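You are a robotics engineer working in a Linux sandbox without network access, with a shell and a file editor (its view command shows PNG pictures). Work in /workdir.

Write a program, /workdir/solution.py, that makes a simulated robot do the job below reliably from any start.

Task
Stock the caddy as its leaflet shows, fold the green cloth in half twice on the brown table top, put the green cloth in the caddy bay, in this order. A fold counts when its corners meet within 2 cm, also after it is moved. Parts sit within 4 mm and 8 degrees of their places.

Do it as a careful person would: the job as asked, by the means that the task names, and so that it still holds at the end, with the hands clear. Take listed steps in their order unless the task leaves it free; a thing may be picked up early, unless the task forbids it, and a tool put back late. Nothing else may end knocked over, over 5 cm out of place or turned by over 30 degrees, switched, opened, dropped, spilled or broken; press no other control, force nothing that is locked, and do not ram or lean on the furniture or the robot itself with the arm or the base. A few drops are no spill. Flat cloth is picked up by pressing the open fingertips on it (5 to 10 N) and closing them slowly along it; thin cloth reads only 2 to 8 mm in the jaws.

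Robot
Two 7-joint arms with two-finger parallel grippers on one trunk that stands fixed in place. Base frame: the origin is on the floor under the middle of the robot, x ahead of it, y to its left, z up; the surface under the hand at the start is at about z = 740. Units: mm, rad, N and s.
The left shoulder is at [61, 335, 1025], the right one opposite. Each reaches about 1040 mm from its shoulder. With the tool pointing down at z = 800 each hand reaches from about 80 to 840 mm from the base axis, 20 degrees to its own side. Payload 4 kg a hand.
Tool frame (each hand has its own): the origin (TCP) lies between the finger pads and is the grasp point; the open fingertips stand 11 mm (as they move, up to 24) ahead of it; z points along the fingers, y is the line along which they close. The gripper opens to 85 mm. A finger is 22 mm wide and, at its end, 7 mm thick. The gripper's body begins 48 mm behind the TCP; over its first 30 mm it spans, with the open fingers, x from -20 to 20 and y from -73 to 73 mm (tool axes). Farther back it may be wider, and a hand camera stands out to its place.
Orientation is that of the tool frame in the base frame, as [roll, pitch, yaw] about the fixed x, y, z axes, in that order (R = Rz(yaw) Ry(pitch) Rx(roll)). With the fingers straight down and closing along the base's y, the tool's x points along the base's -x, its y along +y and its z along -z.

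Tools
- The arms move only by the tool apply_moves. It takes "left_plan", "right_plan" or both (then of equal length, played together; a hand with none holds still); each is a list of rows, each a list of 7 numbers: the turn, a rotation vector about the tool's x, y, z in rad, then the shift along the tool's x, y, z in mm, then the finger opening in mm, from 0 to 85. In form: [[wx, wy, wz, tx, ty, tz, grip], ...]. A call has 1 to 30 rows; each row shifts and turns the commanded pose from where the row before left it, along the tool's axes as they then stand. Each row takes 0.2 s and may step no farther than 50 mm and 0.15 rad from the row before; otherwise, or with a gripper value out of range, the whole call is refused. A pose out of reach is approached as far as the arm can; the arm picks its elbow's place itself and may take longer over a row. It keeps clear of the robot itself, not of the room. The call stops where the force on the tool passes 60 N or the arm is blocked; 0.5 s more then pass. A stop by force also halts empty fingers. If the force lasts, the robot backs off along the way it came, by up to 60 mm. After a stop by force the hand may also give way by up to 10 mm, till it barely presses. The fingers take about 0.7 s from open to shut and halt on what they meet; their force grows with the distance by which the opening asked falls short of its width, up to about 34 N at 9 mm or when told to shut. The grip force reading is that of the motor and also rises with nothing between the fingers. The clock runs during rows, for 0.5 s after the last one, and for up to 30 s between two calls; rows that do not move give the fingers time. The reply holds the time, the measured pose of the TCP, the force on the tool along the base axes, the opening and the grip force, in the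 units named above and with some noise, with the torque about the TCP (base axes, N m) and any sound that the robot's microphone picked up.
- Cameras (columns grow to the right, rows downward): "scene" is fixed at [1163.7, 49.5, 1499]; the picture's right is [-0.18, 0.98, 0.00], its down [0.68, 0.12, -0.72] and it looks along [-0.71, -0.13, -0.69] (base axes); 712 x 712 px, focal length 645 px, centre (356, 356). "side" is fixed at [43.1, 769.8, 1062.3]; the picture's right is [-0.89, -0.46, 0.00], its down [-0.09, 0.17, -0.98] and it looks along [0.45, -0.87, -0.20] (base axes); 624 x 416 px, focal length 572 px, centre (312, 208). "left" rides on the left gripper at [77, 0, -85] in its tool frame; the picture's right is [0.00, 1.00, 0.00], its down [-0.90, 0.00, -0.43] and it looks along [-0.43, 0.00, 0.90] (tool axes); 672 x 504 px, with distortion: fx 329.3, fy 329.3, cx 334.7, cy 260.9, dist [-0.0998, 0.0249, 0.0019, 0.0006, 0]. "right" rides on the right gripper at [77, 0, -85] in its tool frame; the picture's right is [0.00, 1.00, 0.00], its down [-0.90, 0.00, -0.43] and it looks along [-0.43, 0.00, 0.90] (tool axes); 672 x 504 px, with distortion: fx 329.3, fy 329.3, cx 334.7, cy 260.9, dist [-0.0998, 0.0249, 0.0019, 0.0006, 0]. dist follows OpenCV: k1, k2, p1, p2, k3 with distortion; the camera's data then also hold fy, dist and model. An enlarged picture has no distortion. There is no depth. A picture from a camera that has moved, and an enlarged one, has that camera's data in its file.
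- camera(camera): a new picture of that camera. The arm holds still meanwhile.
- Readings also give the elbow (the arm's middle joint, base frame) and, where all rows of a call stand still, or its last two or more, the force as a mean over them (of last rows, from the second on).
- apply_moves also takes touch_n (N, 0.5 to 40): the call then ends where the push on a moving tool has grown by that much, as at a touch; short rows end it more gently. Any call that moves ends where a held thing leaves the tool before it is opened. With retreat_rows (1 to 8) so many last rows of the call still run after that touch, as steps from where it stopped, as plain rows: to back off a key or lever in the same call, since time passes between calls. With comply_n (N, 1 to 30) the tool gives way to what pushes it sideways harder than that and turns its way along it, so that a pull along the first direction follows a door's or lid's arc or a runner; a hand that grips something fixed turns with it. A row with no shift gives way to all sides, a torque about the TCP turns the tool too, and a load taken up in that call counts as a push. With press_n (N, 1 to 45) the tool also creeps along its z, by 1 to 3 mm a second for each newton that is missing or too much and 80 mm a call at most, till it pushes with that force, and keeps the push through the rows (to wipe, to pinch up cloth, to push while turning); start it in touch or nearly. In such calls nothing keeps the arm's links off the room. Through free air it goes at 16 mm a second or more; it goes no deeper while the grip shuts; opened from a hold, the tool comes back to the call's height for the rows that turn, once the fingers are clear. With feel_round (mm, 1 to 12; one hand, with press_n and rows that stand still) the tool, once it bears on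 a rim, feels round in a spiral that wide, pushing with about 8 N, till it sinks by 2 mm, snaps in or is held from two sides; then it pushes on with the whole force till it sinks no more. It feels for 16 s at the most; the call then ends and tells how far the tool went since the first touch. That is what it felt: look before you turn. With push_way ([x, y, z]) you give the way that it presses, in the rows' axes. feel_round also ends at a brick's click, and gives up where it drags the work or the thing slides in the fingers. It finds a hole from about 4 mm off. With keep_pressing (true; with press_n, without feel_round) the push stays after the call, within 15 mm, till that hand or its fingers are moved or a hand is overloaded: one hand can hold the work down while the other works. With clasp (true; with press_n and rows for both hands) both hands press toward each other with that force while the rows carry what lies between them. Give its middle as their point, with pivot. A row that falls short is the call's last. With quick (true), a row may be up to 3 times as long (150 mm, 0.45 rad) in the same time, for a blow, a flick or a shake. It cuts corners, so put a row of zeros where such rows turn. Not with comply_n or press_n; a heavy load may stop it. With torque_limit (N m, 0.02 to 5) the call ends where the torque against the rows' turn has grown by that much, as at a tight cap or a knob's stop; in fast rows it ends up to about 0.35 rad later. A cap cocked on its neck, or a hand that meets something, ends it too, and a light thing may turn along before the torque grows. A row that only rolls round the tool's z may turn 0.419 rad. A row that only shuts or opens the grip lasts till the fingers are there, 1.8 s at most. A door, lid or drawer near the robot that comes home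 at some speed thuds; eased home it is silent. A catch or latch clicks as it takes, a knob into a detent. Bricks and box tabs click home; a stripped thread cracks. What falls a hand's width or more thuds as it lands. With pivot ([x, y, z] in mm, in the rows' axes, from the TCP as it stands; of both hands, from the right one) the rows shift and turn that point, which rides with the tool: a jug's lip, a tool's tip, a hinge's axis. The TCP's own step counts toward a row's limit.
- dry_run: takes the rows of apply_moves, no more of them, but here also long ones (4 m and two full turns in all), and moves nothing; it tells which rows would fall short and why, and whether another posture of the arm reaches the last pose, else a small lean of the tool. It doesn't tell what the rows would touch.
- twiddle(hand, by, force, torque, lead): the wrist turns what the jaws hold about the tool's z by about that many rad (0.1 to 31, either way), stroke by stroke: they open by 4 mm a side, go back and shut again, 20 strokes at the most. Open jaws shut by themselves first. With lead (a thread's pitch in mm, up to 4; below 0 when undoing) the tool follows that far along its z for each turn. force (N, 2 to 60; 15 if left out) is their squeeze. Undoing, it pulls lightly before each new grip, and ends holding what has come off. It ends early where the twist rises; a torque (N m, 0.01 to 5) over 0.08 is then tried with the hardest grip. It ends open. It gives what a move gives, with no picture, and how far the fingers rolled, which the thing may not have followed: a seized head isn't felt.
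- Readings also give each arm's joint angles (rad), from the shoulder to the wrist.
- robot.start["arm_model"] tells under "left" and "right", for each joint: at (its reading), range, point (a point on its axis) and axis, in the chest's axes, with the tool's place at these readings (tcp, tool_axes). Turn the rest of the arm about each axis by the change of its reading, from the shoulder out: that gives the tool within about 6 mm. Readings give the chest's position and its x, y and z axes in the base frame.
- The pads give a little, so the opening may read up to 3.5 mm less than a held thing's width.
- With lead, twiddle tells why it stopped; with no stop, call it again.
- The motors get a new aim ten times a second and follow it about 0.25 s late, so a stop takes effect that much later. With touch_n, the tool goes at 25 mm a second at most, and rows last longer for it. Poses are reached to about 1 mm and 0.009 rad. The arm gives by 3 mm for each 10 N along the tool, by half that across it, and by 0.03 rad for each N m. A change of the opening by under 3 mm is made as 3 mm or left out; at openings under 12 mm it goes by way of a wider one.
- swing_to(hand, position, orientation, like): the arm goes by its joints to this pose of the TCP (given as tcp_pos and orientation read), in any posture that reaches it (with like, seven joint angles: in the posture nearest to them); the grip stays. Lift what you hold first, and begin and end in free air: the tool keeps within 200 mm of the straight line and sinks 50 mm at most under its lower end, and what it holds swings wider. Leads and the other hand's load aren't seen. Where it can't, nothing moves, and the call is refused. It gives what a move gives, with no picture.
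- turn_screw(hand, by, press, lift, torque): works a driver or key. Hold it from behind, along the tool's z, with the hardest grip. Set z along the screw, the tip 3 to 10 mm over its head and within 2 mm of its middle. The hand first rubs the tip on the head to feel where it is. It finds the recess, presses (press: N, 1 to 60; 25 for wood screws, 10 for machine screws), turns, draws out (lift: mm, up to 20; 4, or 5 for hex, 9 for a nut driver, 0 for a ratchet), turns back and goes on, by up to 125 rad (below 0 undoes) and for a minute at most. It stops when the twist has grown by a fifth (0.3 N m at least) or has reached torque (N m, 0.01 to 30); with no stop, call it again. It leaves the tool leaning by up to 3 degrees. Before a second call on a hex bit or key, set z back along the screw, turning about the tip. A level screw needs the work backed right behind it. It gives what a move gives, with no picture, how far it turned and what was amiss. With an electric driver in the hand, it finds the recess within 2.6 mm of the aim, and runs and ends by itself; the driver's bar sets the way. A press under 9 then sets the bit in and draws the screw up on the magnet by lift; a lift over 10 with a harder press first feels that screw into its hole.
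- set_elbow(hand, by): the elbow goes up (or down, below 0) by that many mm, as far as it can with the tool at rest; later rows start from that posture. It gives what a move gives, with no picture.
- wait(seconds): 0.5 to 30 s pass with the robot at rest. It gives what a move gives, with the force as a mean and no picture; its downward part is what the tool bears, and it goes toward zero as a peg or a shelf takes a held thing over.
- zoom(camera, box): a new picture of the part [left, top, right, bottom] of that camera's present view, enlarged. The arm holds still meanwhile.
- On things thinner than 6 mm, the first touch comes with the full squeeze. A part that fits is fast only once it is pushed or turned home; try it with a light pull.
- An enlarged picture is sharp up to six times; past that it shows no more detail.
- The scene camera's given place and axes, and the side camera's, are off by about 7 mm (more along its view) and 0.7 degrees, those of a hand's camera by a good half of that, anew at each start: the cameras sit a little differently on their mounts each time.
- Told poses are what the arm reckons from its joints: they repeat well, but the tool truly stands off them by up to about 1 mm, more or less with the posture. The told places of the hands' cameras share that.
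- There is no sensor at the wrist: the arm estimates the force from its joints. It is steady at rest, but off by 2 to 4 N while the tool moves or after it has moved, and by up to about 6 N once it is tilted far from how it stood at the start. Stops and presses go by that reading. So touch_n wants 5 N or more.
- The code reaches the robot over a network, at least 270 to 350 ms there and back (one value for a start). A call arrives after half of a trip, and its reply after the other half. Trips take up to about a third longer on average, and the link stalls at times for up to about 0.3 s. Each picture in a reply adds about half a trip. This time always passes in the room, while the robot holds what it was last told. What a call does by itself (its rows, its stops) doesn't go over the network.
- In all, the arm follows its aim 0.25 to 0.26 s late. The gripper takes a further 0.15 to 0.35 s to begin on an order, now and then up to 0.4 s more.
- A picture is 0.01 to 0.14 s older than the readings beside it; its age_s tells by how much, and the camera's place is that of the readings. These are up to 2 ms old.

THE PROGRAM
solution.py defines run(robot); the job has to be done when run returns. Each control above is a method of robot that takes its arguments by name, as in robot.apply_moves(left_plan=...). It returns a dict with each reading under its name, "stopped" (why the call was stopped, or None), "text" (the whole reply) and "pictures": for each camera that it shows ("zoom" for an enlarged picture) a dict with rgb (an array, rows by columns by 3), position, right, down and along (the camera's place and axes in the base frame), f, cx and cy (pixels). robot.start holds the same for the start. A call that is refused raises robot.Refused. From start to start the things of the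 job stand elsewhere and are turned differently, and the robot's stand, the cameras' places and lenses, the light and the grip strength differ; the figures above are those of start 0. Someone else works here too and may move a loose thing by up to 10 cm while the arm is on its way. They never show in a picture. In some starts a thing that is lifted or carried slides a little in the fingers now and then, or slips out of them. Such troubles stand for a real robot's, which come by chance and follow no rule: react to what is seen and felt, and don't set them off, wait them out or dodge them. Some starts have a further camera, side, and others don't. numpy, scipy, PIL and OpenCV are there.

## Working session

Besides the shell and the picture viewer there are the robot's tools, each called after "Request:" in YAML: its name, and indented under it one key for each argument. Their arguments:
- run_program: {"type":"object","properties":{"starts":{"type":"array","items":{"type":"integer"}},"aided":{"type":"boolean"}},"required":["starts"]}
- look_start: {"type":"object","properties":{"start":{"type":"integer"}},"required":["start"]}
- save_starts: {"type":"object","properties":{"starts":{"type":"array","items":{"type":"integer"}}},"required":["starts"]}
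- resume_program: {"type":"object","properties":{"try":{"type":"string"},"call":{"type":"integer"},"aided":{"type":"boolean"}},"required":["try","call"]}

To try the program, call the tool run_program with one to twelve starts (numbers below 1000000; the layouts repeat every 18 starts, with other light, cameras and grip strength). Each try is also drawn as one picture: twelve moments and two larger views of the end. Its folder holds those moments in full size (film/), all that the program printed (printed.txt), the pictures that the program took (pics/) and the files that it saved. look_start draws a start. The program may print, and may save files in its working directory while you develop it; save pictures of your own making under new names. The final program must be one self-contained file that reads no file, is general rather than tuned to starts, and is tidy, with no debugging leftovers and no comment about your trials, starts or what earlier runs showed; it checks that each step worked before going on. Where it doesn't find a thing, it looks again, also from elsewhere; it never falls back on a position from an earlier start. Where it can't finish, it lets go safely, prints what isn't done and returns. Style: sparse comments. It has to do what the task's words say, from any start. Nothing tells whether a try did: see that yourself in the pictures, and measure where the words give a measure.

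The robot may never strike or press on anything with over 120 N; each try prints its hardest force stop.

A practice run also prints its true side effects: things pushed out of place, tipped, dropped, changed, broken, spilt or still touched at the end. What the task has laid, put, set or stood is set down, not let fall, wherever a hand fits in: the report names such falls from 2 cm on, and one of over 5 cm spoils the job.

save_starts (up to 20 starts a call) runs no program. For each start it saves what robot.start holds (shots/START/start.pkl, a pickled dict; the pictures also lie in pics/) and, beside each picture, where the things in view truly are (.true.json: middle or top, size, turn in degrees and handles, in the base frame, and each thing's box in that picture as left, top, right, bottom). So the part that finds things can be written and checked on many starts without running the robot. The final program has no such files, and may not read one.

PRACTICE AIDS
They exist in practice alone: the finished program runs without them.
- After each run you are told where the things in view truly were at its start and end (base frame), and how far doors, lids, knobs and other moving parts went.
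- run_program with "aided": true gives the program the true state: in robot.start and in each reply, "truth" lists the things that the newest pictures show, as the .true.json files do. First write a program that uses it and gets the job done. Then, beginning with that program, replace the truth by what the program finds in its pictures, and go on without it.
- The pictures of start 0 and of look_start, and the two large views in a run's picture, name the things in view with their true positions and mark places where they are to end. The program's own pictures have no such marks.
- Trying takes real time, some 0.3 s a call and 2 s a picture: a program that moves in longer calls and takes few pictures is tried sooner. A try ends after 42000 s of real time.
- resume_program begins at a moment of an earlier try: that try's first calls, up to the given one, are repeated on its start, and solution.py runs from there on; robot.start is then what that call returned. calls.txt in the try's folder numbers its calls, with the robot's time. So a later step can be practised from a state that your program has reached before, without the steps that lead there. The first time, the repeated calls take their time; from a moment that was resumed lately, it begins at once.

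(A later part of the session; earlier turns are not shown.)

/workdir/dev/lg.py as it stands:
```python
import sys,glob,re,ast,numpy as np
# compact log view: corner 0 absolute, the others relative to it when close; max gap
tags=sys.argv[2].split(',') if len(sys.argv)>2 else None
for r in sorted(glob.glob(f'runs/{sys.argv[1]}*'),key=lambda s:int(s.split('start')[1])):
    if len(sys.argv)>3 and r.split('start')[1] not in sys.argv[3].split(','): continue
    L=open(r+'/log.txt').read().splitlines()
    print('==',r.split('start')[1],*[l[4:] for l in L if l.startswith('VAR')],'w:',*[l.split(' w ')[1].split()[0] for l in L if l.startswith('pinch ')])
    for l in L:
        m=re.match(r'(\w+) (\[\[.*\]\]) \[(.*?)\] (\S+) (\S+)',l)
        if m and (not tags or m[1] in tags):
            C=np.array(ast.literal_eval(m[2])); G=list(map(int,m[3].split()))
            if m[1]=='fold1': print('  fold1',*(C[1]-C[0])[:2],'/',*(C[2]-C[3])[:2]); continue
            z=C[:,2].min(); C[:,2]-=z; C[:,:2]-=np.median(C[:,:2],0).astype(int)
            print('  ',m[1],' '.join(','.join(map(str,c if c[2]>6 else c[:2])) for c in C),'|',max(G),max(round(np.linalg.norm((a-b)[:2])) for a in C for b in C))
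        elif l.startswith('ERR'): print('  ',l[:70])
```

Request:
run_program:
  starts: [144,145,146,148,149,150,152,153,155,157,158,159]
  aided: true

```text
start 144: the program ran to its end; ended at 216 s after 101 calls; force stops 0; side effects: none; picture: runs/021_start144/film.png
truly, at the start (base frame, mm): blue caddy middle [570.0, -308.0, 773.0], turned -90.0 degrees; filler tub middle [717.0, -27.0, 761.0], turned 116.0 degrees; roller sleeve middle [702.0, -115.0, 778.0], turned -26.0 degrees; stain bottle middle [401.0, -156.0, 773.0], turned 150.0 degrees; green cloth middle [548.0, 122.0, 741.0], its own corners [[386.0, -67.0, 741.0], [691.0, -67.0, 741.0], [699.0, 297.0, 741.0], [394.0, 298.0, 741.0]], 100% lying open; brown table top top [680.0, 225.0, 740.0], turned -90.0 degrees; caddy bay top [605.0, -308.0, 746.0], turned -90.0 degrees; white mailer right inner wall middle [490.0, 387.0, 741.0], turned to 0.0 degrees (shut 90.0, open 0.0)
truly, at the end (base frame, mm): blue caddy middle [570.0, -309.0, 773.0], turned -90.0 degrees; filler tub middle [443.0, -250.0, 767.0], turned -7.0 degrees; roller sleeve middle [443.0, -315.0, 800.0], turned -101.0 degrees; stain bottle middle [444.0, -372.0, 779.0], turned -150.0 degrees; green cloth middle [419.0, 113.0, 745.0], its own corners [[358.0, 212.0, 744.0], [361.0, 209.0, 746.0], [367.0, 214.0, 741.0], [364.0, 209.0, 742.0]], 28% lying open; brown table top top [680.0, 225.0, 740.0], turned -90.0 degrees; caddy bay top [605.0, -308.0, 746.0], turned -90.0 degrees; white mailer right inner wall middle [490.0, 387.0, 741.0], turned to 0.0 degrees (shut 90.0, open 0.0); white mailer right wall top middle [490.0, 419.0, 741.0], turned to 0.0 degrees (shut 90.0, open 0.0); white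 mailer right outer wall middle [490.0, 452.0, 741.0], turned to -0.0 degrees (shut 90.0, open 0.0); white mailer right front ear middle [405.0, 460.0, 741.0], turned to -0.0 degrees (shut 90.0, open 0.0); white mailer right back ear middle [575.0, 460.0, 741.0], turned to 0.0 degrees (shut 90.0, open 0.0); white mailer right lid wing middle [661.0, 471.0, 741.0], turned to 0.0 degrees (shut 90.0, open 0.0); white mailer middle [490.0, 570.0, 741.0], turned -90.0 degrees; white mailer front wall middle [404.0, 570.0, 741.0], turned to 0.0 degrees (shut 90.0, open 0.0); white mailer back wall middle [576.0, 570.0, 741.0], turned to -0.0 degrees (shut 90.0, open 0.0)
truly, parts that move: white mailer right inner wall turns from 90 (shut) to 0 (open) degrees: 0 at the start, 0 to 0 on the way, 0 at the end; white mailer right front ear turns from 90 (shut) to 0 (open) degrees: -0 at the start, -0 to -0 on the way, -0 at the end; white mailer front wall turns from 90 (shut) to 0 (open) degrees: 0 at the start, 0 to 0 on the way, 0 at the end; white mailer right outer wall turns from 90 (shut) to 0 (open) degrees: -0 at the start, -0 to -0 on the way, -0 at the end; white mailer right wall top turns from 90 (shut) to 0 (open) degrees: 0 at the start, 0 to 0 on the way, 0 at the end; white mailer right back ear turns from 90 (shut) to 0 (open) degrees: 0 at the start, 0 to 0 on the way, 0 at the end; white mailer left front ear turns from 90 (shut) to 0 (open) degrees: -0 at the start, -0 to -0 on the way, -0 at the end; white mailer back wall turns from 90 (shut) to 0 (open) degrees: -0 at the start, -0 to -0 on the way, -0 at the end

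start 145: the program ran to its end; ended at 283 s after 131 calls; force stops 0; side effects: none; picture: runs/021_start145/film.png
truly, at the start (base frame, mm): blue caddy middle [617.0, -213.0, 773.0], turned -86.0 degrees; filler tub middle [536.0, -36.0, 761.0], turned -29.0 degrees; roller sleeve middle [692.0, -16.0, 778.0], turned 94.0 degrees; stain bottle middle [608.0, -17.0, 773.0], turned 150.0 degrees; green cloth middle [673.0, 227.0, 742.0], its own corners [[555.0, 15.0, 741.0], [810.0, 69.0, 741.0], [796.0, 418.0, 742.0], [495.0, 375.0, 741.0]], 99% lying open; brown table top top [780.0, 325.0, 740.0], turned -90.0 degrees; caddy bay top [652.0, -211.0, 746.0], turned -86.0 degrees
truly, at the end (base frame, mm): blue caddy middle [617.0, -213.0, 773.0], turned -86.0 degrees; filler tub middle [486.0, -163.0, 767.0], turned -78.0 degrees; roller sleeve middle [491.0, -229.0, 800.0], turned 68.0 degrees; stain bottle middle [495.0, -285.0, 779.0], turned -146.0 degrees; green cloth middle [676.0, -211.0, 761.0], its own corners [[735.0, -124.0, 759.0], [730.0, -131.0, 763.0], [708.0, -124.0, 747.0], [734.0, -132.0, 756.0]], 20% lying open; brown table top top [780.0, 325.0, 740.0], turned -90.0 degrees; caddy bay top [652.0, -211.0, 746.0], turned -86.0 degrees; white mailer right front ear middle [505.0, 560.0, 741.0], turned to -0.0 degrees (shut 90.0, open 0.0); leaflet middle [915.0, -95.0, 873.0], turned -89.0 degrees; white mailer right inner wall middle [590.0, 487.0, 741.0], turned to 0.0 degrees (shut 90.0, open 0.0); white mailer right wall top middle [590.0, 519.0, 741.0], turned to 0.0 degrees (shut 90.0, open 0.0); white mailer right outer wall middle [590.0, 552.0, 741.0], turned to -0.0 degrees (shut 90.0, open 0.0);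 white mailer front wall middle [504.0, 670.0, 741.0], turned to 0.0 degrees (shut 90.0, open 0.0); white mailer middle [590.0, 670.0, 741.0], turned -90.0 degrees; white mailer right back ear middle [674.0, 560.0, 741.0], turned to 0.0 degrees (shut 90.0, open 0.0); white mailer left front ear middle [505.0, 780.0, 741.0], turned to -0.0 degrees (shut 90.0, open 0.0)
truly, parts that move: white mailer right front ear turns from 90 (shut) to 0 (open) degrees: -0 at the start, -0 to -0 on the way, -0 at the end; white mailer right inner wall turns from 90 (shut) to 0 (open) degrees: 0 at the start, 0 to 0 on the way, 0 at the end; white mailer right wall top turns from 90 (shut) to 0 (open) degrees: 0 at the start, 0 to 0 on the way, 0 at the end; white mailer right outer wall turns from 90 (shut) to 0 (open) degrees: -0 at the start, -0 to -0 on the way, -0 at the end; white mailer front wall turns from 90 (shut) to 0 (open) degrees: 0 at the start, 0 to 0 on the way, 0 at the end; white mailer right back ear turns from 90 (shut) to 0 (open) degrees: 0 at the start, 0 to 0 on the way, 0 at the end; white mailer left front ear turns from 90 (shut) to 0 (open) degrees: -0 at the start, -0 to -0 on the way, -0 at the end; white mailer back wall turns from 90 (shut) to 0 (open) degrees: -0 at the start, -0 to -0 on the way, -0 at the end

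start 146: the program ran to its end; ended at 219 s after 101 calls; force stops 0; side effects: none; picture: runs/021_start146/film.png
truly, at the start (base frame, mm): blue caddy middle [559.0, -338.0, 773.0], turned 87.0 degrees; filler tub middle [486.0, -115.0, 761.0], turned -24.0 degrees; roller sleeve middle [725.0, -141.0, 778.0], turned 81.0 degrees; stain bottle middle [561.0, -146.0, 773.0], turned -150.0 degrees; green cloth middle [531.0, 128.0, 741.0], its own corners [[332.0, -22.0, 741.0], [630.0, -87.0, 741.0], [716.0, 267.0, 741.0], [418.0, 332.0, 741.0]], 100% lying open; brown table top top [680.0, 225.0, 740.0], turned -90.0 degrees; caddy bay top [524.0, -336.0, 746.0], turned 87.0 degrees; white mailer right inner wall middle [490.0, 387.0, 741.0], turned to 0.0 degrees (shut 90.0, open 0.0); white mailer right wall top middle [490.0, 419.0, 741.0], turned to 0.0 degrees (shut 90.0, open 0.0); white mailer right outer wall middle [490.0, 452.0, 741.0], turned to -0.0 degrees (shut 90.0, open 0.0); white mailer right back ear middle [574.0, 460.0, 741.0], turned to 0.0 degrees (shut 90.0, open 0.0); white mailer right front ear middle [405.0, 460.0, 741.0], turned to -0.0 degrees (shut 90.0, open 0.0); white mailer right lid wing middle [661.0, 472.0, 741.0], turned to 0.0 degrees (shut 90.0, open 0.0)
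truly, at the end (base frame, mm): blue caddy middle [559.0, -338.0, 773.0], turned 87.0 degrees; filler tub middle [682.0, -406.0, 767.0], turned -42.0 degrees; roller sleeve middle [687.0, -339.0, 800.0], turned 137.0 degrees; stain bottle middle [689.0, -283.0, 779.0], turned 102.0 degrees; green cloth middle [413.0, 93.0, 746.0], its own corners [[352.0, 196.0, 741.0], [353.0, 188.0, 745.0], [367.0, 193.0, 741.0], [364.0, 187.0, 742.0]], 28% lying open; brown table top top [680.0, 225.0, 740.0], turned -90.0 degrees; caddy bay top [524.0, -335.0, 746.0], turned 87.0 degrees; white mailer right inner wall middle [490.0, 387.0, 741.0], turned to 0.0 degrees (shut 90.0, open 0.0); white mailer right wall top middle [490.0, 419.0, 741.0], turned to 0.0 degrees (shut 90.0, open 0.0); white mailer right outer wall middle [490.0, 452.0, 741.0], turned to -0.0 degrees (shut 90.0, open 0.0); white mailer right front ear middle [405.0, 460.0, 741.0], turned to -0.0 degrees (shut 90.0, open 0.0); white mailer right back ear middle [574.0, 460.0, 741.0], turned to 0.0 degrees (shut 90.0, open 0.0); white mailer right lid wing middle [661.0, 472.0, 741.0], turned to 0.0 degrees (shut 90.0, open 0.0); white mailer middle [490.0, 570.0, 741.0], turned -90.0 degrees; white mailer front wall middle [404.0, 570.0, 741.0], turned to 0.0 degrees (shut 90.0, open 0.0); white mailer back wall middle [576.0, 570.0, 741.0], turned to -0.0 degrees (shut 90.0, open 0.0)
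truly, parts that move: white mailer right inner wall turns from 90 (shut) to 0 (open) degrees: 0 at the start, 0 to 0 on the way, 0 at the end; white mailer right wall top turns from 90 (shut) to 0 (open) degrees: 0 at the start, 0 to 0 on the way, 0 at the end; white mailer right outer wall turns from 90 (shut) to 0 (open) degrees: -0 at the start, -0 to -0 on the way, -0 at the end; white mailer right back ear turns from 90 (shut) to 0 (open) degrees: 0 at the start, 0 to 0 on the way, 0 at the end; white mailer right front ear turns from 90 (shut) to 0 (open) degrees: -0 at the start, -0 to -0 on the way, -0 at the end; white mailer right lid wing turns from 90 (shut) to 0 (open) degrees: 0 at the start, 0 to 0 on the way, 0 at the end; white mailer front wall turns from 90 (shut) to 0 (open) degrees: 0 at the start, 0 to 0 on the way, 0 at the end; white mailer left front ear turns from 90 (shut) to 0 (open) degrees: -0 at the start, -0 to -0 on the way, -0 at the end

start 148: the program ran to its end; ended at 221 s after 100 calls; force stops 0; side effects: wiping cloth is still touched; picture: runs/021_start148/film.png
truly, at the start (base frame, mm): blue caddy middle [513.0, -364.0, 773.0], turned -91.0 degrees; filler tub middle [706.0, -125.0, 761.0], turned 80.0 degrees; roller sleeve middle [653.0, -205.0, 778.0], turned -27.0 degrees; stain bottle middle [496.0, -170.0, 773.0], turned 81.0 degrees; green cloth middle [586.0, 98.0, 741.0], its own corners [[415.0, -83.0, 741.0], [719.0, -98.0, 741.0], [746.0, 266.0, 741.0], [441.0, 281.0, 741.0]], 100% lying open; brown table top top [680.0, 175.0, 740.0], turned -90.0 degrees; caddy bay top [548.0, -364.0, 746.0], turned -91.0 degrees; leaflet middle [877.0, -108.0, 873.0], turned -96.0 degrees
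truly, at the end (base frame, mm): blue caddy middle [513.0, -364.0, 773.0], turned -91.0 degrees; filler tub middle [387.0, -302.0, 767.0], turned -93.0 degrees; roller sleeve middle [386.0, -368.0, 800.0], turned -162.0 degrees; stain bottle middle [384.0, -424.0, 779.0], turned 154.0 degrees; green cloth middle [380.0, -1.0, 762.0], its own corners [[318.0, -135.0, 844.0], [426.0, -129.0, 760.0], [314.0, 154.0, 713.0], [302.0, 145.0, 719.0]], 38% lying open; brown table top top [680.0, 175.0, 740.0], turned -90.0 degrees; caddy bay top [548.0, -364.0, 746.0], turned -91.0 degrees; white mailer right inner wall middle [490.0, 337.0, 741.0], turned to 0.0 degrees (shut 90.0, open 0.0); leaflet middle [877.0, -108.0, 873.0], turned -96.0 degrees
truly, parts that move: white mailer front wall turns from 90 (shut) to 0 (open) degrees: 0 at the start, 0 to 0 on the way, 0 at the end; white mailer right front ear turns from 90 (shut) to 0 (open) degrees: -0 at the start, -0 to -0 on the way, -0 at the end; white mailer right outer wall turns from 90 (shut) to 0 (open) degrees: -0 at the start, -0 to -0 on the way, -0 at the end; white mailer right wall top turns from 90 (shut) to 0 (open) degrees: 0 at the start, 0 to 0 on the way, 0 at the end; white mailer right inner wall turns from 90 (shut) to 0 (open) degrees: 0 at the start, 0 to 0 on the way, 0 at the end; white mailer left outer wall turns from 90 (shut) to 0 (open) degrees: -0 at the start, -0 to -0 on the way, -0 at the end; white mailer back wall turns from 90 (shut) to 0 (open) degrees: -0 at the start, -0 to -0 on the way, -0 at the end; white mailer right back ear turns from 90 (shut) to 0 (open) degrees: 0 at the start, 0 to 0 on the way, 0 at the end

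start 149: the program ran to its end; ended at 317 s after 144 calls; force stops 0; side effects: none; picture: runs/021_start149/film.png
truly, at the start (base frame, mm): blue caddy middle [610.0, -221.0, 773.0], turned -94.0 degrees; filler tub middle [632.0, -48.0, 761.0], turned -83.0 degrees; roller sleeve middle [514.0, -35.0, 778.0], turned -174.0 degrees; stain bottle middle [711.0, -20.0, 773.0], turned -94.0 degrees; green cloth middle [572.0, 241.0, 741.0], its own corners [[412.0, 51.0, 741.0], [717.0, 53.0, 741.0], [723.0, 418.0, 741.0], [418.0, 415.0, 741.0]], 100% lying open; brown table top top [730.0, 325.0, 740.0], turned -90.0 degrees; caddy bay top [645.0, -223.0, 746.0], turned -94.0 degrees
truly, at the end (base frame, mm): blue caddy middle [609.0, -220.0, 773.0], turned -94.0 degrees; filler tub middle [486.0, -151.0, 767.0], turned -140.0 degrees; roller sleeve middle [481.0, -218.0, 800.0], turned 175.0 degrees; stain bottle middle [478.0, -275.0, 779.0], turned -47.0 degrees; green cloth middle [655.0, -231.0, 761.0], its own corners [[724.0, -156.0, 750.0], [714.0, -168.0, 754.0], [709.0, -158.0, 747.0], [729.0, -156.0, 747.0]], 19% lying open; brown table top top [730.0, 325.0, 740.0], turned -90.0 degrees; caddy bay top [644.0, -223.0, 746.0], turned -94.0 degrees; white mailer right front ear middle [455.0, 560.0, 741.0], turned to -0.0 degrees (shut 90.0, open 0.0); white mailer right inner wall middle [540.0, 487.0, 741.0], turned to 0.0 degrees (shut 90.0, open 0.0); white mailer right wall top middle [540.0, 519.0, 741.0], turned to 0.0 degrees (shut 90.0, open 0.0); white mailer right outer wall middle [540.0, 552.0, 741.0], turned to -0.0 degrees (shut 90.0, open 0.0); white mailer front wall middle [454.0, 670.0, 741.0], turned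 to 0.0 degrees (shut 90.0, open 0.0); white mailer middle [540.0, 670.0, 741.0], turned -90.0 degrees; white mailer right back ear middle [624.0, 560.0, 741.0], turned to 0.0 degrees (shut 90.0, open 0.0); white mailer left front ear middle [455.0, 780.0, 741.0], turned to -0.0 degrees (shut 90.0, open 0.0); white mailer back wall middle [626.0, 670.0, 741.0], turned to -0.0 degrees (shut 90.0, open 0.0)
truly, parts that move: white mailer right front ear turns from 90 (shut) to 0 (open) degrees: -0 at the start, -0 to -0 on the way, -0 at the end; white mailer right inner wall turns from 90 (shut) to 0 (open) degrees: 0 at the start, 0 to 0 on the way, 0 at the end; white mailer right wall top turns from 90 (shut) to 0 (open) degrees: 0 at the start, 0 to 0 on the way, 0 at the end; white mailer right outer wall turns from 90 (shut) to 0 (open) degrees: -0 at the start, -0 to -0 on the way, -0 at the end; white mailer front wall turns from 90 (shut) to 0 (open) degrees: 0 at the start, 0 to 0 on the way, 0 at the end; white mailer right back ear turns from 90 (shut) to 0 (open) degrees: 0 at the start, 0 to 0 on the way, 0 at the end; white mailer back wall turns from 90 (shut) to 0 (open) degrees: -0 at the start, -0 to -0 on the way, -0 at the end; white mailer right lid wing turns from 90 (shut) to 0 (open) degrees: 0 at the start, 0 to 0 on the way, 0 at the end

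start 150: the program ran to its end; ended at 202 s after 94 calls; force stops 0; side effects: none; picture: runs/021_start150/film.png
truly, at the start (base frame, mm): blue caddy middle [521.0, -358.0, 773.0], turned -84.0 degrees; filler tub middle [379.0, -185.0, 761.0], turned -3.0 degrees; roller sleeve middle [668.0, -192.0, 778.0], turned 33.0 degrees; stain bottle middle [540.0, -196.0, 773.0], turned -97.0 degrees; green cloth middle [526.0, 93.0, 741.0], its own corners [[371.0, -101.0, 741.0], [676.0, -91.0, 741.0], [672.0, 274.0, 741.0], [367.0, 264.0, 741.0]], 100% lying open; brown table top top [680.0, 175.0, 740.0], turned -90.0 degrees; caddy bay top [556.0, -354.0, 746.0], turned -84.0 degrees; white mailer right inner wall middle [490.0, 337.0, 741.0], turned to 0.0 degrees (shut 90.0, open 0.0)
truly, at the end (base frame, mm): blue caddy middle [521.0, -358.0, 773.0], turned -83.0 degrees; filler tub middle [388.0, -314.0, 767.0], turned -49.0 degrees; roller sleeve middle [396.0, -379.0, 800.0], turned -110.0 degrees; stain bottle middle [402.0, -435.0, 779.0], turned -17.0 degrees; green cloth middle [408.0, 73.0, 747.0], its own corners [[364.0, 176.0, 744.0], [369.0, 169.0, 747.0], [371.0, 188.0, 741.0], [367.0, 182.0, 743.0]], 29% lying open; brown table top top [680.0, 175.0, 740.0], turned -90.0 degrees; caddy bay top [556.0, -354.0, 746.0], turned -83.0 degrees; white mailer right inner wall middle [490.0, 337.0, 741.0], turned to 0.0 degrees (shut 90.0, open 0.0); white mailer right front ear middle [405.0, 410.0, 741.0], turned to -0.0 degrees (shut 90.0, open 0.0); white mailer right wall top middle [490.0, 369.0, 741.0], turned to 0.0 degrees (shut 90.0, open 0.0); white mailer right outer wall middle [490.0, 402.0, 741.0], turned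 to -0.0 degrees (shut 90.0, open 0.0); leaflet middle [855.0, -109.0, 873.0], turned -98.0 degrees; white mailer right back ear middle [575.0, 410.0, 741.0], turned to 0.0 degrees (shut 90.0, open 0.0)
truly, parts that move: white mailer right inner wall turns from 90 (shut) to 0 (open) degrees: 0 at the start, 0 to 0 on the way, 0 at the end; white mailer front wall turns from 90 (shut) to 0 (open) degrees: 0 at the start, 0 to 0 on the way, 0 at the end; white mailer right front ear turns from 90 (shut) to 0 (open) degrees: -0 at the start, -0 to -0 on the way, -0 at the end; white mailer right outer wall turns from 90 (shut) to 0 (open) degrees: -0 at the start, -0 to -0 on the way, -0 at the end; white mailer left front ear turns from 90 (shut) to 0 (open) degrees: -0 at the start, -0 to -0 on the way, -0 at the end; white mailer right wall top turns from 90 (shut) to 0 (open) degrees: 0 at the start, 0 to 0 on the way, 0 at the end; white mailer left outer wall turns from 90 (shut) to 0 (open) degrees: -0 at the start, -0 to -0 on the way, -0 at the end; white mailer back wall turns from 90 (shut) to 0 (open) degrees: -0 at the start, -0 to -0 on the way, -0 at the end

start 152: the program ran to its end; ended at 193 s after 94 calls; force stops 0; side effects: none; picture: runs/021_start152/film.png
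truly, at the start (base frame, mm): blue caddy middle [556.0, -333.0, 773.0], turned -90.0 degrees; filler tub middle [455.0, -171.0, 761.0], turned -71.0 degrees; roller sleeve middle [569.0, -161.0, 778.0], turned -18.0 degrees; stain bottle middle [690.0, -115.0, 773.0], turned -45.0 degrees; green cloth middle [534.0, 130.0, 741.0], its own corners [[397.0, -77.0, 741.0], [700.0, -40.0, 741.0], [664.0, 323.0, 741.0], [361.0, 286.0, 741.0]], 100% lying open; brown table top top [680.0, 225.0, 740.0], turned -90.0 degrees; caddy bay top [591.0, -334.0, 746.0], turned -90.0 degrees; white mailer right inner wall middle [490.0, 387.0, 741.0], turned to 0.0 degrees (shut 90.0, open 0.0); white mailer right wall top middle [490.0, 419.0, 741.0], turned to 0.0 degrees (shut 90.0, open 0.0); leaflet middle [844.0, -114.0, 873.0], turned -90.0 degrees
truly, at the end (base frame, mm): blue caddy middle [557.0, -333.0, 773.0], turned -90.0 degrees; filler tub middle [429.0, -274.0, 767.0], turned -123.0 degrees; roller sleeve middle [429.0, -339.0, 800.0], turned -33.0 degrees; stain bottle middle [429.0, -396.0, 779.0], turned -45.0 degrees; green cloth middle [404.0, 81.0, 749.0], its own corners [[370.0, 189.0, 748.0], [374.0, 179.0, 751.0], [376.0, 198.0, 741.0], [372.0, 193.0, 743.0]], 28% lying open; brown table top top [680.0, 225.0, 740.0], turned -90.0 degrees; caddy bay top [592.0, -334.0, 746.0], turned -90.0 degrees; white mailer right inner wall middle [490.0, 387.0, 741.0], turned to 0.0 degrees (shut 90.0, open 0.0); leaflet middle [844.0, -114.0, 873.0], turned -90.0 degrees; white mailer right front ear middle [405.0, 460.0, 741.0], turned to -0.0 degrees (shut 90.0, open 0.0); white mailer right wall top middle [490.0, 419.0, 741.0], turned to 0.0 degrees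 (shut 90.0, open 0.0); white mailer right outer wall middle [490.0, 452.0, 741.0], turned to -0.0 degrees (shut 90.0, open 0.0)
truly, parts that move: white mailer right inner wall turns from 90 (shut) to 0 (open) degrees: 0 at the start, 0 to 0 on the way, 0 at the end; white mailer right wall top turns from 90 (shut) to 0 (open) degrees: 0 at the start, 0 to 0 on the way, 0 at the end; white mailer right front ear turns from 90 (shut) to 0 (open) degrees: -0 at the start, -0 to -0 on the way, -0 at the end; white mailer front wall turns from 90 (shut) to 0 (open) degrees: 0 at the start, 0 to 0 on the way, 0 at the end; white mailer right outer wall turns from 90 (shut) to 0 (open) degrees: -0 at the start, -0 to -0 on the way, -0 at the end; white mailer right back ear turns from 90 (shut) to 0 (open) degrees: 0 at the start, 0 to 0 on the way, 0 at the end; white mailer back wall turns from 90 (shut) to 0 (open) degrees: -0 at the start, -0 to -0 on the way, -0 at the end; white mailer right lid wing turns from 90 (shut) to 0 (open) degrees: 0 at the start, 0 to 0 on the way, 0 at the end

start 153: the program ran to its end; ended at 277 s after 124 calls; force stops 0; side effects: none; picture: runs/021_start153/film.png
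truly, at the start (base frame, mm): blue caddy middle [604.0, -321.0, 773.0], turned -92.0 degrees; filler tub middle [782.0, -122.0, 761.0], turned 38.0 degrees; roller sleeve middle [479.0, -118.0, 778.0], turned 3.0 degrees; stain bottle middle [594.0, -117.0, 773.0], turned 131.0 degrees; green cloth middle [594.0, 123.0, 741.0], its own corners [[485.0, -100.0, 741.0], [780.0, -24.0, 741.0], [697.0, 331.0, 741.0], [402.0, 255.0, 741.0]], 100% lying open; brown table top top [730.0, 225.0, 740.0], turned -90.0 degrees; caddy bay top [639.0, -322.0, 746.0], turned -92.0 degrees; white mailer right inner wall middle [540.0, 387.0, 741.0], turned to 0.0 degrees (shut 90.0, open 0.0); white mailer right wall top middle [540.0, 419.0, 741.0], turned to 0.0 degrees (shut 90.0, open 0.0); white mailer right outer wall middle [540.0, 452.0, 741.0], turned to -0.0 degrees (shut 90.0, open 0.0)
truly, at the end (base frame, mm): blue caddy middle [603.0, -321.0, 773.0], turned -92.0 degrees; filler tub middle [478.0, -256.0, 767.0], turned -9.0 degrees; roller sleeve middle [474.0, -322.0, 800.0], turned -33.0 degrees; stain bottle middle [473.0, -379.0, 779.0], turned -155.0 degrees; green cloth middle [638.0, -317.0, 759.0], its own corners [[724.0, -273.0, 759.0], [713.0, -267.0, 764.0], [716.0, -246.0, 747.0], [727.0, -252.0, 749.0]], 22% lying open; brown table top top [730.0, 225.0, 740.0], turned -90.0 degrees; caddy bay top [638.0, -322.0, 746.0], turned -92.0 degrees; white mailer right front ear middle [455.0, 460.0, 741.0], turned to -0.0 degrees (shut 90.0, open 0.0); white mailer front wall middle [454.0, 570.0, 741.0], turned to 0.0 degrees (shut 90.0, open 0.0); white mailer right outer wall middle [540.0, 452.0, 741.0], turned to -0.0 degrees (shut 90.0, open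 0.0); white mailer right wall top middle [540.0, 419.0, 741.0], turned to 0.0 degrees (shut 90.0, open 0.0); white mailer middle [540.0, 570.0, 741.0], turned -90.0 degrees; white mailer right inner wall middle [540.0, 387.0, 741.0], turned to 0.0 degrees (shut 90.0, open 0.0); white mailer left front ear middle [455.0, 680.0, 741.0], turned to -0.0 degrees (shut 90.0, open 0.0); white mailer right back ear middle [624.0, 460.0, 741.0], turned to 0.0 degrees (shut 90.0, open 0.0); white mailer back wall middle [626.0, 570.0, 741.0], turned to -0.0 degrees (shut 90.0, open 0.0)
truly, parts that move: white mailer right inner wall turns from 90 (shut) to 0 (open) degrees: 0 at the start, 0 to 0 on the way, 0 at the end; white mailer right wall top turns from 90 (shut) to 0 (open) degrees: 0 at the start, 0 to 0 on the way, 0 at the end; white mailer right outer wall turns from 90 (shut) to 0 (open) degrees: -0 at the start, -0 to -0 on the way, -0 at the end; white mailer right front ear turns from 90 (shut) to 0 (open) degrees: -0 at the start, -0 to -0 on the way, -0 at the end; white mailer front wall turns from 90 (shut) to 0 (open) degrees: 0 at the start, 0 to 0 on the way, 0 at the end; white mailer left front ear turns from 90 (shut) to 0 (open) degrees: -0 at the start, -0 to -0 on the way, -0 at the end; white mailer right back ear turns from 90 (shut) to 0 (open) degrees: 0 at the start, 0 to 0 on the way, 0 at the end; white mailer back wall turns from 90 (shut) to 0 (open) degrees: -0 at the start, -0 to -0 on the way, -0 at the end

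start 155: the program ran to its end; ended at 208 s after 100 calls; force stops 0; side effects: none; picture: runs/021_start155/film.png
truly, at the start (base frame, mm): blue caddy middle [550.0, -361.0, 773.0], turned -89.0 degrees; filler tub middle [467.0, -205.0, 761.0], turned -88.0 degrees; roller sleeve middle [606.0, -198.0, 778.0], turned -101.0 degrees; stain bottle middle [400.0, -214.0, 773.0], turned 140.0 degrees; green cloth middle [550.0, 95.0, 741.0], its own corners [[424.0, -119.0, 741.0], [724.0, -66.0, 741.0], [670.0, 294.0, 741.0], [369.0, 242.0, 741.0]], 100% lying open; brown table top top [680.0, 175.0, 740.0], turned -90.0 degrees; caddy bay top [585.0, -360.0, 746.0], turned -89.0 degrees; white mailer right inner wall middle [490.0, 337.0, 741.0], turned to 0.0 degrees (shut 90.0, open 0.0)
truly, at the end (base frame, mm): blue caddy middle [550.0, -361.0, 773.0], turned -89.0 degrees; filler tub middle [421.0, -304.0, 767.0], turned -155.0 degrees; roller sleeve middle [422.0, -371.0, 800.0], turned -113.0 degrees; stain bottle middle [424.0, -426.0, 779.0], turned 172.0 degrees; green cloth middle [415.0, 61.0, 747.0], its own corners [[356.0, 163.0, 743.0], [359.0, 158.0, 745.0], [366.0, 159.0, 741.0], [363.0, 154.0, 742.0]], 27% lying open; brown table top top [680.0, 175.0, 740.0], turned -90.0 degrees; caddy bay top [585.0, -360.0, 746.0], turned -89.0 degrees; white mailer right inner wall middle [490.0, 337.0, 741.0], turned to 0.0 degrees (shut 90.0, open 0.0); white mailer right wall top middle [490.0, 369.0, 741.0], turned to 0.0 degrees (shut 90.0, open 0.0); white mailer right outer wall middle [490.0, 402.0, 741.0], turned to -0.0 degrees (shut 90.0, open 0.0); white mailer right front ear middle [405.0, 410.0, 741.0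], turned to -0.0 degrees (shut 90.0, open 0.0); white mailer right back ear middle [575.0, 410.0, 741.0], turned to 0.0 degrees (shut 90.0, open 0.0); white mailer right lid wing middle [661.0, 422.0, 741.0], turned to 0.0 degrees (shut 90.0, open 0.0); white mailer middle [490.0, 520.0, 741.0], turned -90.0 degrees; white mailer front wall middle [404.0, 520.0, 741.0], turned to 0.0 degrees (shut 90.0, open 0.0); white mailer back wall middle [576.0, 520.0, 741.0], turned to -0.0 degrees (shut 90.0, open 0.0)
truly, parts that move: white mailer right inner wall turns from 90 (shut) to 0 (open) degrees: 0 at the start, 0 to 0 on the way, 0 at the end; white mailer front wall turns from 90 (shut) to 0 (open) degrees: 0 at the start, 0 to 0 on the way, 0 at the end; white mailer right front ear turns from 90 (shut) to 0 (open) degrees: -0 at the start, -0 to -0 on the way, -0 at the end; white mailer right outer wall turns from 90 (shut) to 0 (open) degrees: -0 at the start, -0 to -0 on the way, -0 at the end; white mailer left front ear turns from 90 (shut) to 0 (open) degrees: -0 at the start, -0 to -0 on the way, -0 at the end; white mailer right wall top turns from 90 (shut) to 0 (open) degrees: 0 at the start, 0 to 0 on the way, 0 at the end; white mailer left outer wall turns from 90 (shut) to 0 (open) degrees: -0 at the start, -0 to -0 on the way, -0 at the end; white mailer back wall turns from 90 (shut) to 0 (open) degrees: -0 at the start, -0 to -0 on the way, -0 at the end

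start 157: the program ran to its end; ended at 328 s after 149 calls; force stops 0; side effects: none; picture: runs/021_start157/film.png
truly, at the start (base frame, mm): blue caddy middle [600.0, -366.0, 773.0], turned -93.0 degrees; filler tub middle [566.0, -213.0, 761.0], turned -97.0 degrees; roller sleeve middle [642.0, -174.0, 778.0], turned 138.0 degrees; stain bottle middle [476.0, -198.0, 773.0], turned 135.0 degrees; green cloth middle [586.0, 109.0, 741.0], its own corners [[454.0, -101.0, 741.0], [756.0, -57.0, 741.0], [711.0, 305.0, 741.0], [409.0, 261.0, 741.0]], 100% lying open; brown table top top [730.0, 175.0, 740.0], turned -90.0 degrees; caddy bay top [635.0, -368.0, 746.0], turned -93.0 degrees; white mailer right inner wall middle [540.0, 337.0, 741.0], turned to 0.0 degrees (shut 90.0, open 0.0)
truly, at the end (base frame, mm): blue caddy middle [600.0, -366.0, 773.0], turned -93.0 degrees; filler tub middle [477.0, -299.0, 767.0], turned -167.0 degrees; roller sleeve middle [473.0, -365.0, 800.0], turned 120.0 degrees; stain bottle middle [470.0, -421.0, 779.0], turned -99.0 degrees; green cloth middle [663.0, -375.0, 759.0], its own corners [[731.0, -297.0, 747.0], [721.0, -298.0, 752.0], [725.0, -299.0, 747.0], [718.0, -296.0, 748.0]], 19% lying open; brown table top top [730.0, 175.0, 740.0], turned -90.0 degrees; caddy bay top [635.0, -368.0, 746.0], turned -93.0 degrees; white mailer right front ear middle [455.0, 410.0, 741.0], turned to -0.0 degrees (shut 90.0, open 0.0); white mailer middle [540.0, 520.0, 741.0], turned -90.0 degrees; white mailer right outer wall middle [540.0, 402.0, 741.0], turned to -0.0 degrees (shut 90.0, open 0.0); white mailer right wall top middle [540.0, 369.0, 741.0], turned to 0.0 degrees (shut 90.0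, open 0.0); white mailer right inner wall middle [540.0, 337.0, 741.0], turned to 0.0 degrees (shut 90.0, open 0.0); white mailer back wall middle [626.0, 520.0, 741.0], turned to -0.0 degrees (shut 90.0, open 0.0); white mailer right back ear middle [625.0, 410.0, 741.0], turned to 0.0 degrees (shut 90.0, open 0.0); white mailer left back ear middle [624.0, 630.0, 741.0], turned to 0.0 degrees (shut 90.0, open 0.0); leaflet middle [918.0, -104.0, 873.0], turned -95.0 degrees
truly, parts that move: white mailer right inner wall turns from 90 (shut) to 0 (open) degrees: 0 at the start, 0 to 0 on the way, 0 at the end; white mailer front wall turns from 90 (shut) to 0 (open) degrees: 0 at the start, 0 to 0 on the way, 0 at the end; white mailer right front ear turns from 90 (shut) to 0 (open) degrees: -0 at the start, -0 to -0 on the way, -0 at the end; white mailer right outer wall turns from 90 (shut) to 0 (open) degrees: -0 at the start, -0 to -0 on the way, -0 at the end; white mailer right wall top turns from 90 (shut) to 0 (open) degrees: 0 at the start, 0 to 0 on the way, 0 at the end; white mailer back wall turns from 90 (shut) to 0 (open) degrees: -0 at the start, -0 to -0 on the way, -0 at the end; white mailer right back ear turns from 90 (shut) to 0 (open) degrees: 0 at the start, 0 to 0 on the way, 0 at the end; white mailer left back ear turns from 90 (shut) to 0 (open) degrees: 0 at the start, 0 to 0 on the way, 0 at the end

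start 158: the program ran to its end; ended at 298 s after 131 calls; force stops 0; side effects: none; picture: runs/021_start158/film.png
truly, at the start (base frame, mm): blue caddy middle [668.0, -265.0, 773.0], turned -90.0 degrees; filler tub middle [498.0, -110.0, 761.0], turned -163.0 degrees; roller sleeve middle [829.0, -106.0, 778.0], turned -6.0 degrees; stain bottle middle [622.0, -122.0, 773.0], turned 12.0 degrees; green cloth middle [609.0, 202.0, 741.0], its own corners [[465.0, 0.0, 741.0], [769.0, 27.0, 741.0], [745.0, 391.0, 741.0], [441.0, 364.0, 741.0]], 100% lying open; brown table top top [780.0, 275.0, 740.0], turned -90.0 degrees; caddy bay top [703.0, -266.0, 746.0], turned -90.0 degrees; white mailer right inner wall middle [590.0, 437.0, 741.0], turned to 0.0 degrees (shut 90.0, open 0.0)
truly, at the end (base frame, mm): blue caddy middle [668.0, -265.0, 773.0], turned -90.0 degrees; filler tub middle [541.0, -205.0, 767.0], turned 113.0 degrees; roller sleeve middle [540.0, -271.0, 800.0], turned -21.0 degrees; stain bottle middle [541.0, -327.0, 779.0], turned 27.0 degrees; green cloth middle [715.0, -259.0, 753.0], its own corners [[787.0, -173.0, 768.0], [778.0, -175.0, 766.0], [785.0, -173.0, 747.0], [780.0, -173.0, 748.0]], 27% lying open; brown table top top [780.0, 275.0, 740.0], turned -90.0 degrees; caddy bay top [703.0, -266.0, 746.0], turned -90.0 degrees; white mailer right front ear middle [505.0, 510.0, 741.0], turned to -0.0 degrees (shut 90.0, open 0.0); white mailer front wall middle [504.0, 620.0, 741.0], turned to 0.0 degrees (shut 90.0, open 0.0); leaflet middle [983.0, -131.0, 873.0], turned -85.0 degrees; white mailer right wall top middle [590.0, 469.0, 741.0], turned to 0.0 degrees (shut 90.0, open 0.0); white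 mailer right outer wall middle [590.0, 502.0, 741.0], turned to -0.0 degrees (shut 90.0, open 0.0); white mailer right inner wall middle [590.0, 437.0, 741.0], turned to 0.0 degrees (shut 90.0, open 0.0); white mailer middle [590.0, 620.0, 741.0], turned -90.0 degrees; white mailer left front ear middle [505.0, 730.0, 741.0], turned to -0.0 degrees (shut 90.0, open 0.0); white mailer right back ear middle [674.0, 510.0, 741.0], turned to 0.0 degrees (shut 90.0, open 0.0)
truly, parts that move: white mailer right inner wall turns from 90 (shut) to 0 (open) degrees: 0 at the start, 0 to 0 on the way, 0 at the end; white mailer right front ear turns from 90 (shut) to 0 (open) degrees: -0 at the start, -0 to -0 on the way, -0 at the end; white mailer front wall turns from 90 (shut) to 0 (open) degrees: 0 at the start, 0 to 0 on the way, 0 at the end; white mailer right wall top turns from 90 (shut) to 0 (open) degrees: 0 at the start, 0 to 0 on the way, 0 at the end; white mailer right outer wall turns from 90 (shut) to 0 (open) degrees: -0 at the start, -0 to -0 on the way, -0 at the end; white mailer left front ear turns from 90 (shut) to 0 (open) degrees: -0 at the start, -0 to -0 on the way, -0 at the end; white mailer right back ear turns from 90 (shut) to 0 (open) degrees: 0 at the start, 0 to 0 on the way, 0 at the end; white mailer back wall turns from 90 (shut) to 0 (open) degrees: -0 at the start, -0 to -0 on the way, -0 at the end

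start 159: the program ran to its end; ended at 238 s after 105 calls; force stops 0; side effects: wiping cloth is still touched; picture: runs/021_start159/film.png
truly, at the start (base frame, mm): blue caddy middle [571.0, -253.0, 773.0], turned 90.0 degrees; filler tub middle [468.0, -81.0, 761.0], turned -104.0 degrees; roller sleeve middle [541.0, -69.0, 778.0], turned 39.0 degrees; stain bottle middle [703.0, -9.0, 774.0], turned -43.0 degrees; green cloth middle [593.0, 180.0, 741.0], its own corners [[430.0, -8.0, 741.0], [734.0, -10.0, 741.0], [745.0, 354.0, 741.0], [442.0, 357.0, 741.0]], 100% lying open; brown table top top [680.0, 275.0, 740.0], turned -90.0 degrees; caddy bay top [536.0, -253.0, 746.0], turned 90.0 degrees; white mailer right inner wall middle [490.0, 437.0, 741.0], turned to 0.0 degrees (shut 90.0, open 0.0)
truly, at the end (base frame, mm): blue caddy middle [571.0, -253.0, 773.0], turned 90.0 degrees; filler tub middle [698.0, -313.0, 767.0], turned 1.0 degrees; roller sleeve middle [699.0, -247.0, 800.0], turned 165.0 degrees; stain bottle middle [698.0, -192.0, 779.0], turned -157.0 degrees; green cloth middle [379.0, 128.0, 776.0], its own corners [[336.0, 69.0, 899.0], [335.0, 69.0, 893.0], [311.0, 262.0, 716.0], [303.0, 256.0, 723.0]], 31% lying open; brown table top top [680.0, 275.0, 740.0], turned -90.0 degrees; caddy bay top [536.0, -253.0, 746.0], turned 90.0 degrees; white mailer right inner wall middle [490.0, 437.0, 741.0], turned to 0.0 degrees (shut 90.0, open 0.0); white mailer right outer wall middle [490.0, 502.0, 741.0], turned to -0.0 degrees (shut 90.0, open 0.0); white mailer right front ear middle [405.0, 510.0, 741.0], turned to -0.0 degrees (shut 90.0, open 0.0)
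truly, parts that move: white mailer right inner wall turns from 90 (shut) to 0 (open) degrees: 0 at the start, 0 to 0 on the way, 0 at the end; white mailer right front ear turns from 90 (shut) to 0 (open) degrees: -0 at the start, -0 to -0 on the way, -0 at the end; white mailer right wall top turns from 90 (shut) to 0 (open) degrees: 0 at the start, 0 to 0 on the way, 0 at the end; white mailer right outer wall turns from 90 (shut) to 0 (open) degrees: -0 at the start, -0 to -0 on the way, -0 at the end; white mailer front wall turns from 90 (shut) to 0 (open) degrees: 0 at the start, 0 to 0 on the way, 0 at the end; white mailer right back ear turns from 90 (shut) to 0 (open) degrees: 0 at the start, 0 to 0 on the way, 0 at the end; white mailer back wall turns from 90 (shut) to 0 (open) degrees: -0 at the start, -0 to -0 on the way, -0 at the end; white mailer left front ear turns from 90 (shut) to 0 (open) degrees: -0 at the start, -0 to -0 on the way, -0 at the end
```

```bash
cd /workdir; python3 dev/lg.py 021 fold1,clamped,down,leftoff,fold2,pushed,laid,bay; grep -h -E "^STOP" runs/021*/log.txt | sort | uniq -c
```

```text
== 144 0 (0, 0.17) True slide 0 (28, 0) w: 2.9 2.9 6.5
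  fold1 6 6 / 2 5
   clamped -33,-183,15 -27,-177,10 29,183 27,177 | 372 371
   down 1,-2,26 6,-2,25 -1,9 -4,3 | 28 13
   leftoff -3,0,26 4,0,27 2,6 -1,1 | 28 8
   fold2 -4,2 -1,-1 5,4 2,-1 | 10 9
   ERR Mishap('the right hand fell short of a pose') Traceback (most rece
== 145 1 (0, 0.17) True slide 1 (42, 0) w: 5.3 4.1 7.9
  fold1 3 7 / 3 4
   clamped -29,-184,13 -26,-177,11 29,181 26,177 | 370 370
   down 0,-3,25 3,-2,26 0,7 -3,3 | 28 10
   leftoff -2,-1,25 0,0,26 3,5 0,1 | 27 8
   fold2 -6,1 -3,-1 6,2 3,-2 | 12 12
   pushed -3,1 -4,-4 7,3 3,-1 | 13 13
   clamped -2,3,18 -3,-2,20 2,1 3,-1,9 | 21 6
   laid 5,0,28 -1,-3,28 -31,18 2,0,16 | 49 40
   bay 3,3,12 -2,-4,16 -24,3 2,-5,9 | 30 27
== 146 2 (0, 0.17) True slide 2 (56, 1) w: 2.8 2.0 6.8
  fold1 5 8 / 3 6
   clamped -33,-183,15 -26,-176,10 29,183 26,177 | 372 371
   down -5,0,32 1,-2,31 3,6 0,0 | 34 10
   leftoff -11,2,26 0,-2,30 3,4 0,-2 | 31 14
   fold2 -6,6 -5,-2 9,3 6,-3 | 15 15
   ERR Mishap('the right hand fell short of a pose') Traceback (most rece
== 148 4 (-29, 0) True slide 3 (28, 1) w: 2.4 3.1 10.5
  fold1 4 11 / 4 8
   clamped -1,-180,18 14,-174,11 2,182 -11,174,7 | 362 362
   ERR Mishap('the left hand fell short of a pose') Traceback (most recen
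== 149 5 (0, 0.17) False slide 0 (42, 0) w: 2.5 2.9
  fold1 16 5 / 2 10
   clamped -33,-182,11 -19,-176 22,186 20,176 | 372 372
   down -7,-5,27 9,-11,26 2,13 -1,5 | 36 25
   fold2 -8,-3 5,-12 2,11 -1,3 | 24 23
   pushed -5,-4 6,-9,13 1,13 -1,4 | 26 23
   clamped -1,-3,17 10,-9,12 -1,11 1,4,9 | 26 23
   laid 5,-1,27 -4,-7,16 -7,11 12,1,19 | 32 21
   bay 5,1 -5,-11,7 -10,-1 10,1 | 20 20
== 150 6 (0, 0.17) False slide 1 (56, 0) w: 2.4 2.9
  fold1 5 8 / 3 6
   clamped -34,-184,14 -27,-177,11 30,182 27,176 | 372 372
   down -5,-6,28 1,-10,26 4,12 0,6 | 34 22
   fold2 -4,-3 1,-10 3,9 -1,3 | 20 19
   ERR Mishap('the right hand fell short of a pose') Traceback (most rece
== 152 8 (0, 0.17) False slide 2 (28, 1) w: 2.8 2.5
  fold1 6 8 / 3 6
   clamped -32,-183,14 -26,-176,9 29,183 26,177 | 371 371
   down -9,-5,27 0,-9,28 5,10 1,5 | 34 21
   fold2 -3,-2,8 1,-12,10 3,7 -1,2 | 22 19
   ERR Mishap('the right hand fell short of a pose') Traceback (most rece
== 153 9 (-29, 0) False slide 3 (42, 1) w: 2.4 2.4
  fold1 3 11 / 4 7
   clamped 0,-187,35 6,-176,31 1,184 -2,177 | 373 371
   down 3,-8,47 9,-13,46 -2,14 -7,8 | 54 29
   fold2 6,-4,21 7,-14,26 -5,10 -11,4 | 37 27
   pushed 3,-4,24 4,-13,29 -3,10 -12,5 | 38 24
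   clamped 3,0,32 -2,-11,36 4,10 -11,0,15 | 42 22
   laid 5,-11,12 -8,-7,24 -4,14 5,6 | 32 27
   bay 4,-14,12 -7,-8,17 -4,13 7,7 | 31 28
== 155 11 (0, 0.17) True slide 0 (56, 0) w: 2.8 3.2 7.6
  fold1 6 8 / 3 6
   clamped -31,-184,14 -25,-177,10 29,183 26,177 | 372 372
   down -2,0,30 6,-1,29 2,5 -1,0 | 31 8
   leftoff -7,1,26 2,-1,25 2,2 -1,-4 | 28 9
   fold2 -5,5 -2,0 5,1 2,-4 | 11 11
   ERR Mishap('the right hand fell short of a pose') Traceback (most rece
== 157 13 (0, 0.17) True slide 1 (28, 0) w: 2.3 2.3 4.3
  fold1 5 7 / 2 5
   clamped -32,-183,15 -26,-177,10 29,182 27,177 | 370 370
   down 2,-1,25 6,0,25 -1,7 -4,1 | 27 10
   leftoff -1,0,26 5,1,28 1,4 -2,-2 | 28 8
   fold2 -2,4 -1,0 4,1 1,-5 | 10 9
   pushed -1,3 -6,-1,8 3,1 1,-4 | 11 9
   clamped -2,4,8 -4,-2,10 5,2 2,-4 | 14 10
   laid 4,0,13 -3,0,14 5,-2 -3,-1 | 16 8
   bay 8,0 -2,-1 2,-2 -5,1 | 13 13
== 158 14 (0, 0.17) True slide 2 (42, 1) w: 2.0 2.0 6.8
  fold1 5 9 / 3 5
   clamped -31,-184,16 -26,-176,11 29,182 26,176 | 371 371
   down -2,-1,26 2,-4,26 3,6 -1,1 | 28 10
   leftoff -5,1,26 -1,-1,26 5,5 1,0 | 28 11
   fold2 -5,3 -4,-2 8,2 4,-3 | 13 13
   pushed -3,2 -6,-3,7 5,5,8 3,-1,8 | 14 14
   clamped -5,5,19 -3,-2,24 6,2 4,-2,11 | 26 11
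   laid 7,1,24 -1,-2,25 -8,15 1,-2,13 | 32 21
   bay 5,0,21 -4,-2,19 3,0 -2,0 | 21 9
== 159 15 (-29, 0) True slide 3 (56, 1) w: 2.5 2.8 7.2
  fold1 3 11 / 10 6
   clamped 3,-188,31 8,-176,29 -2,183 -11,176,7 | 372 371
   ERR Mishap('the left hand fell short of a pose') Traceback (most recen
      1 STOP stopped in row 13 (right hand): the held thing left the tool; the commanded pose is now the measured one
      1 STOP stopped in row 14 (right hand): the held thing left the tool; the commanded pose is now the measured one
```

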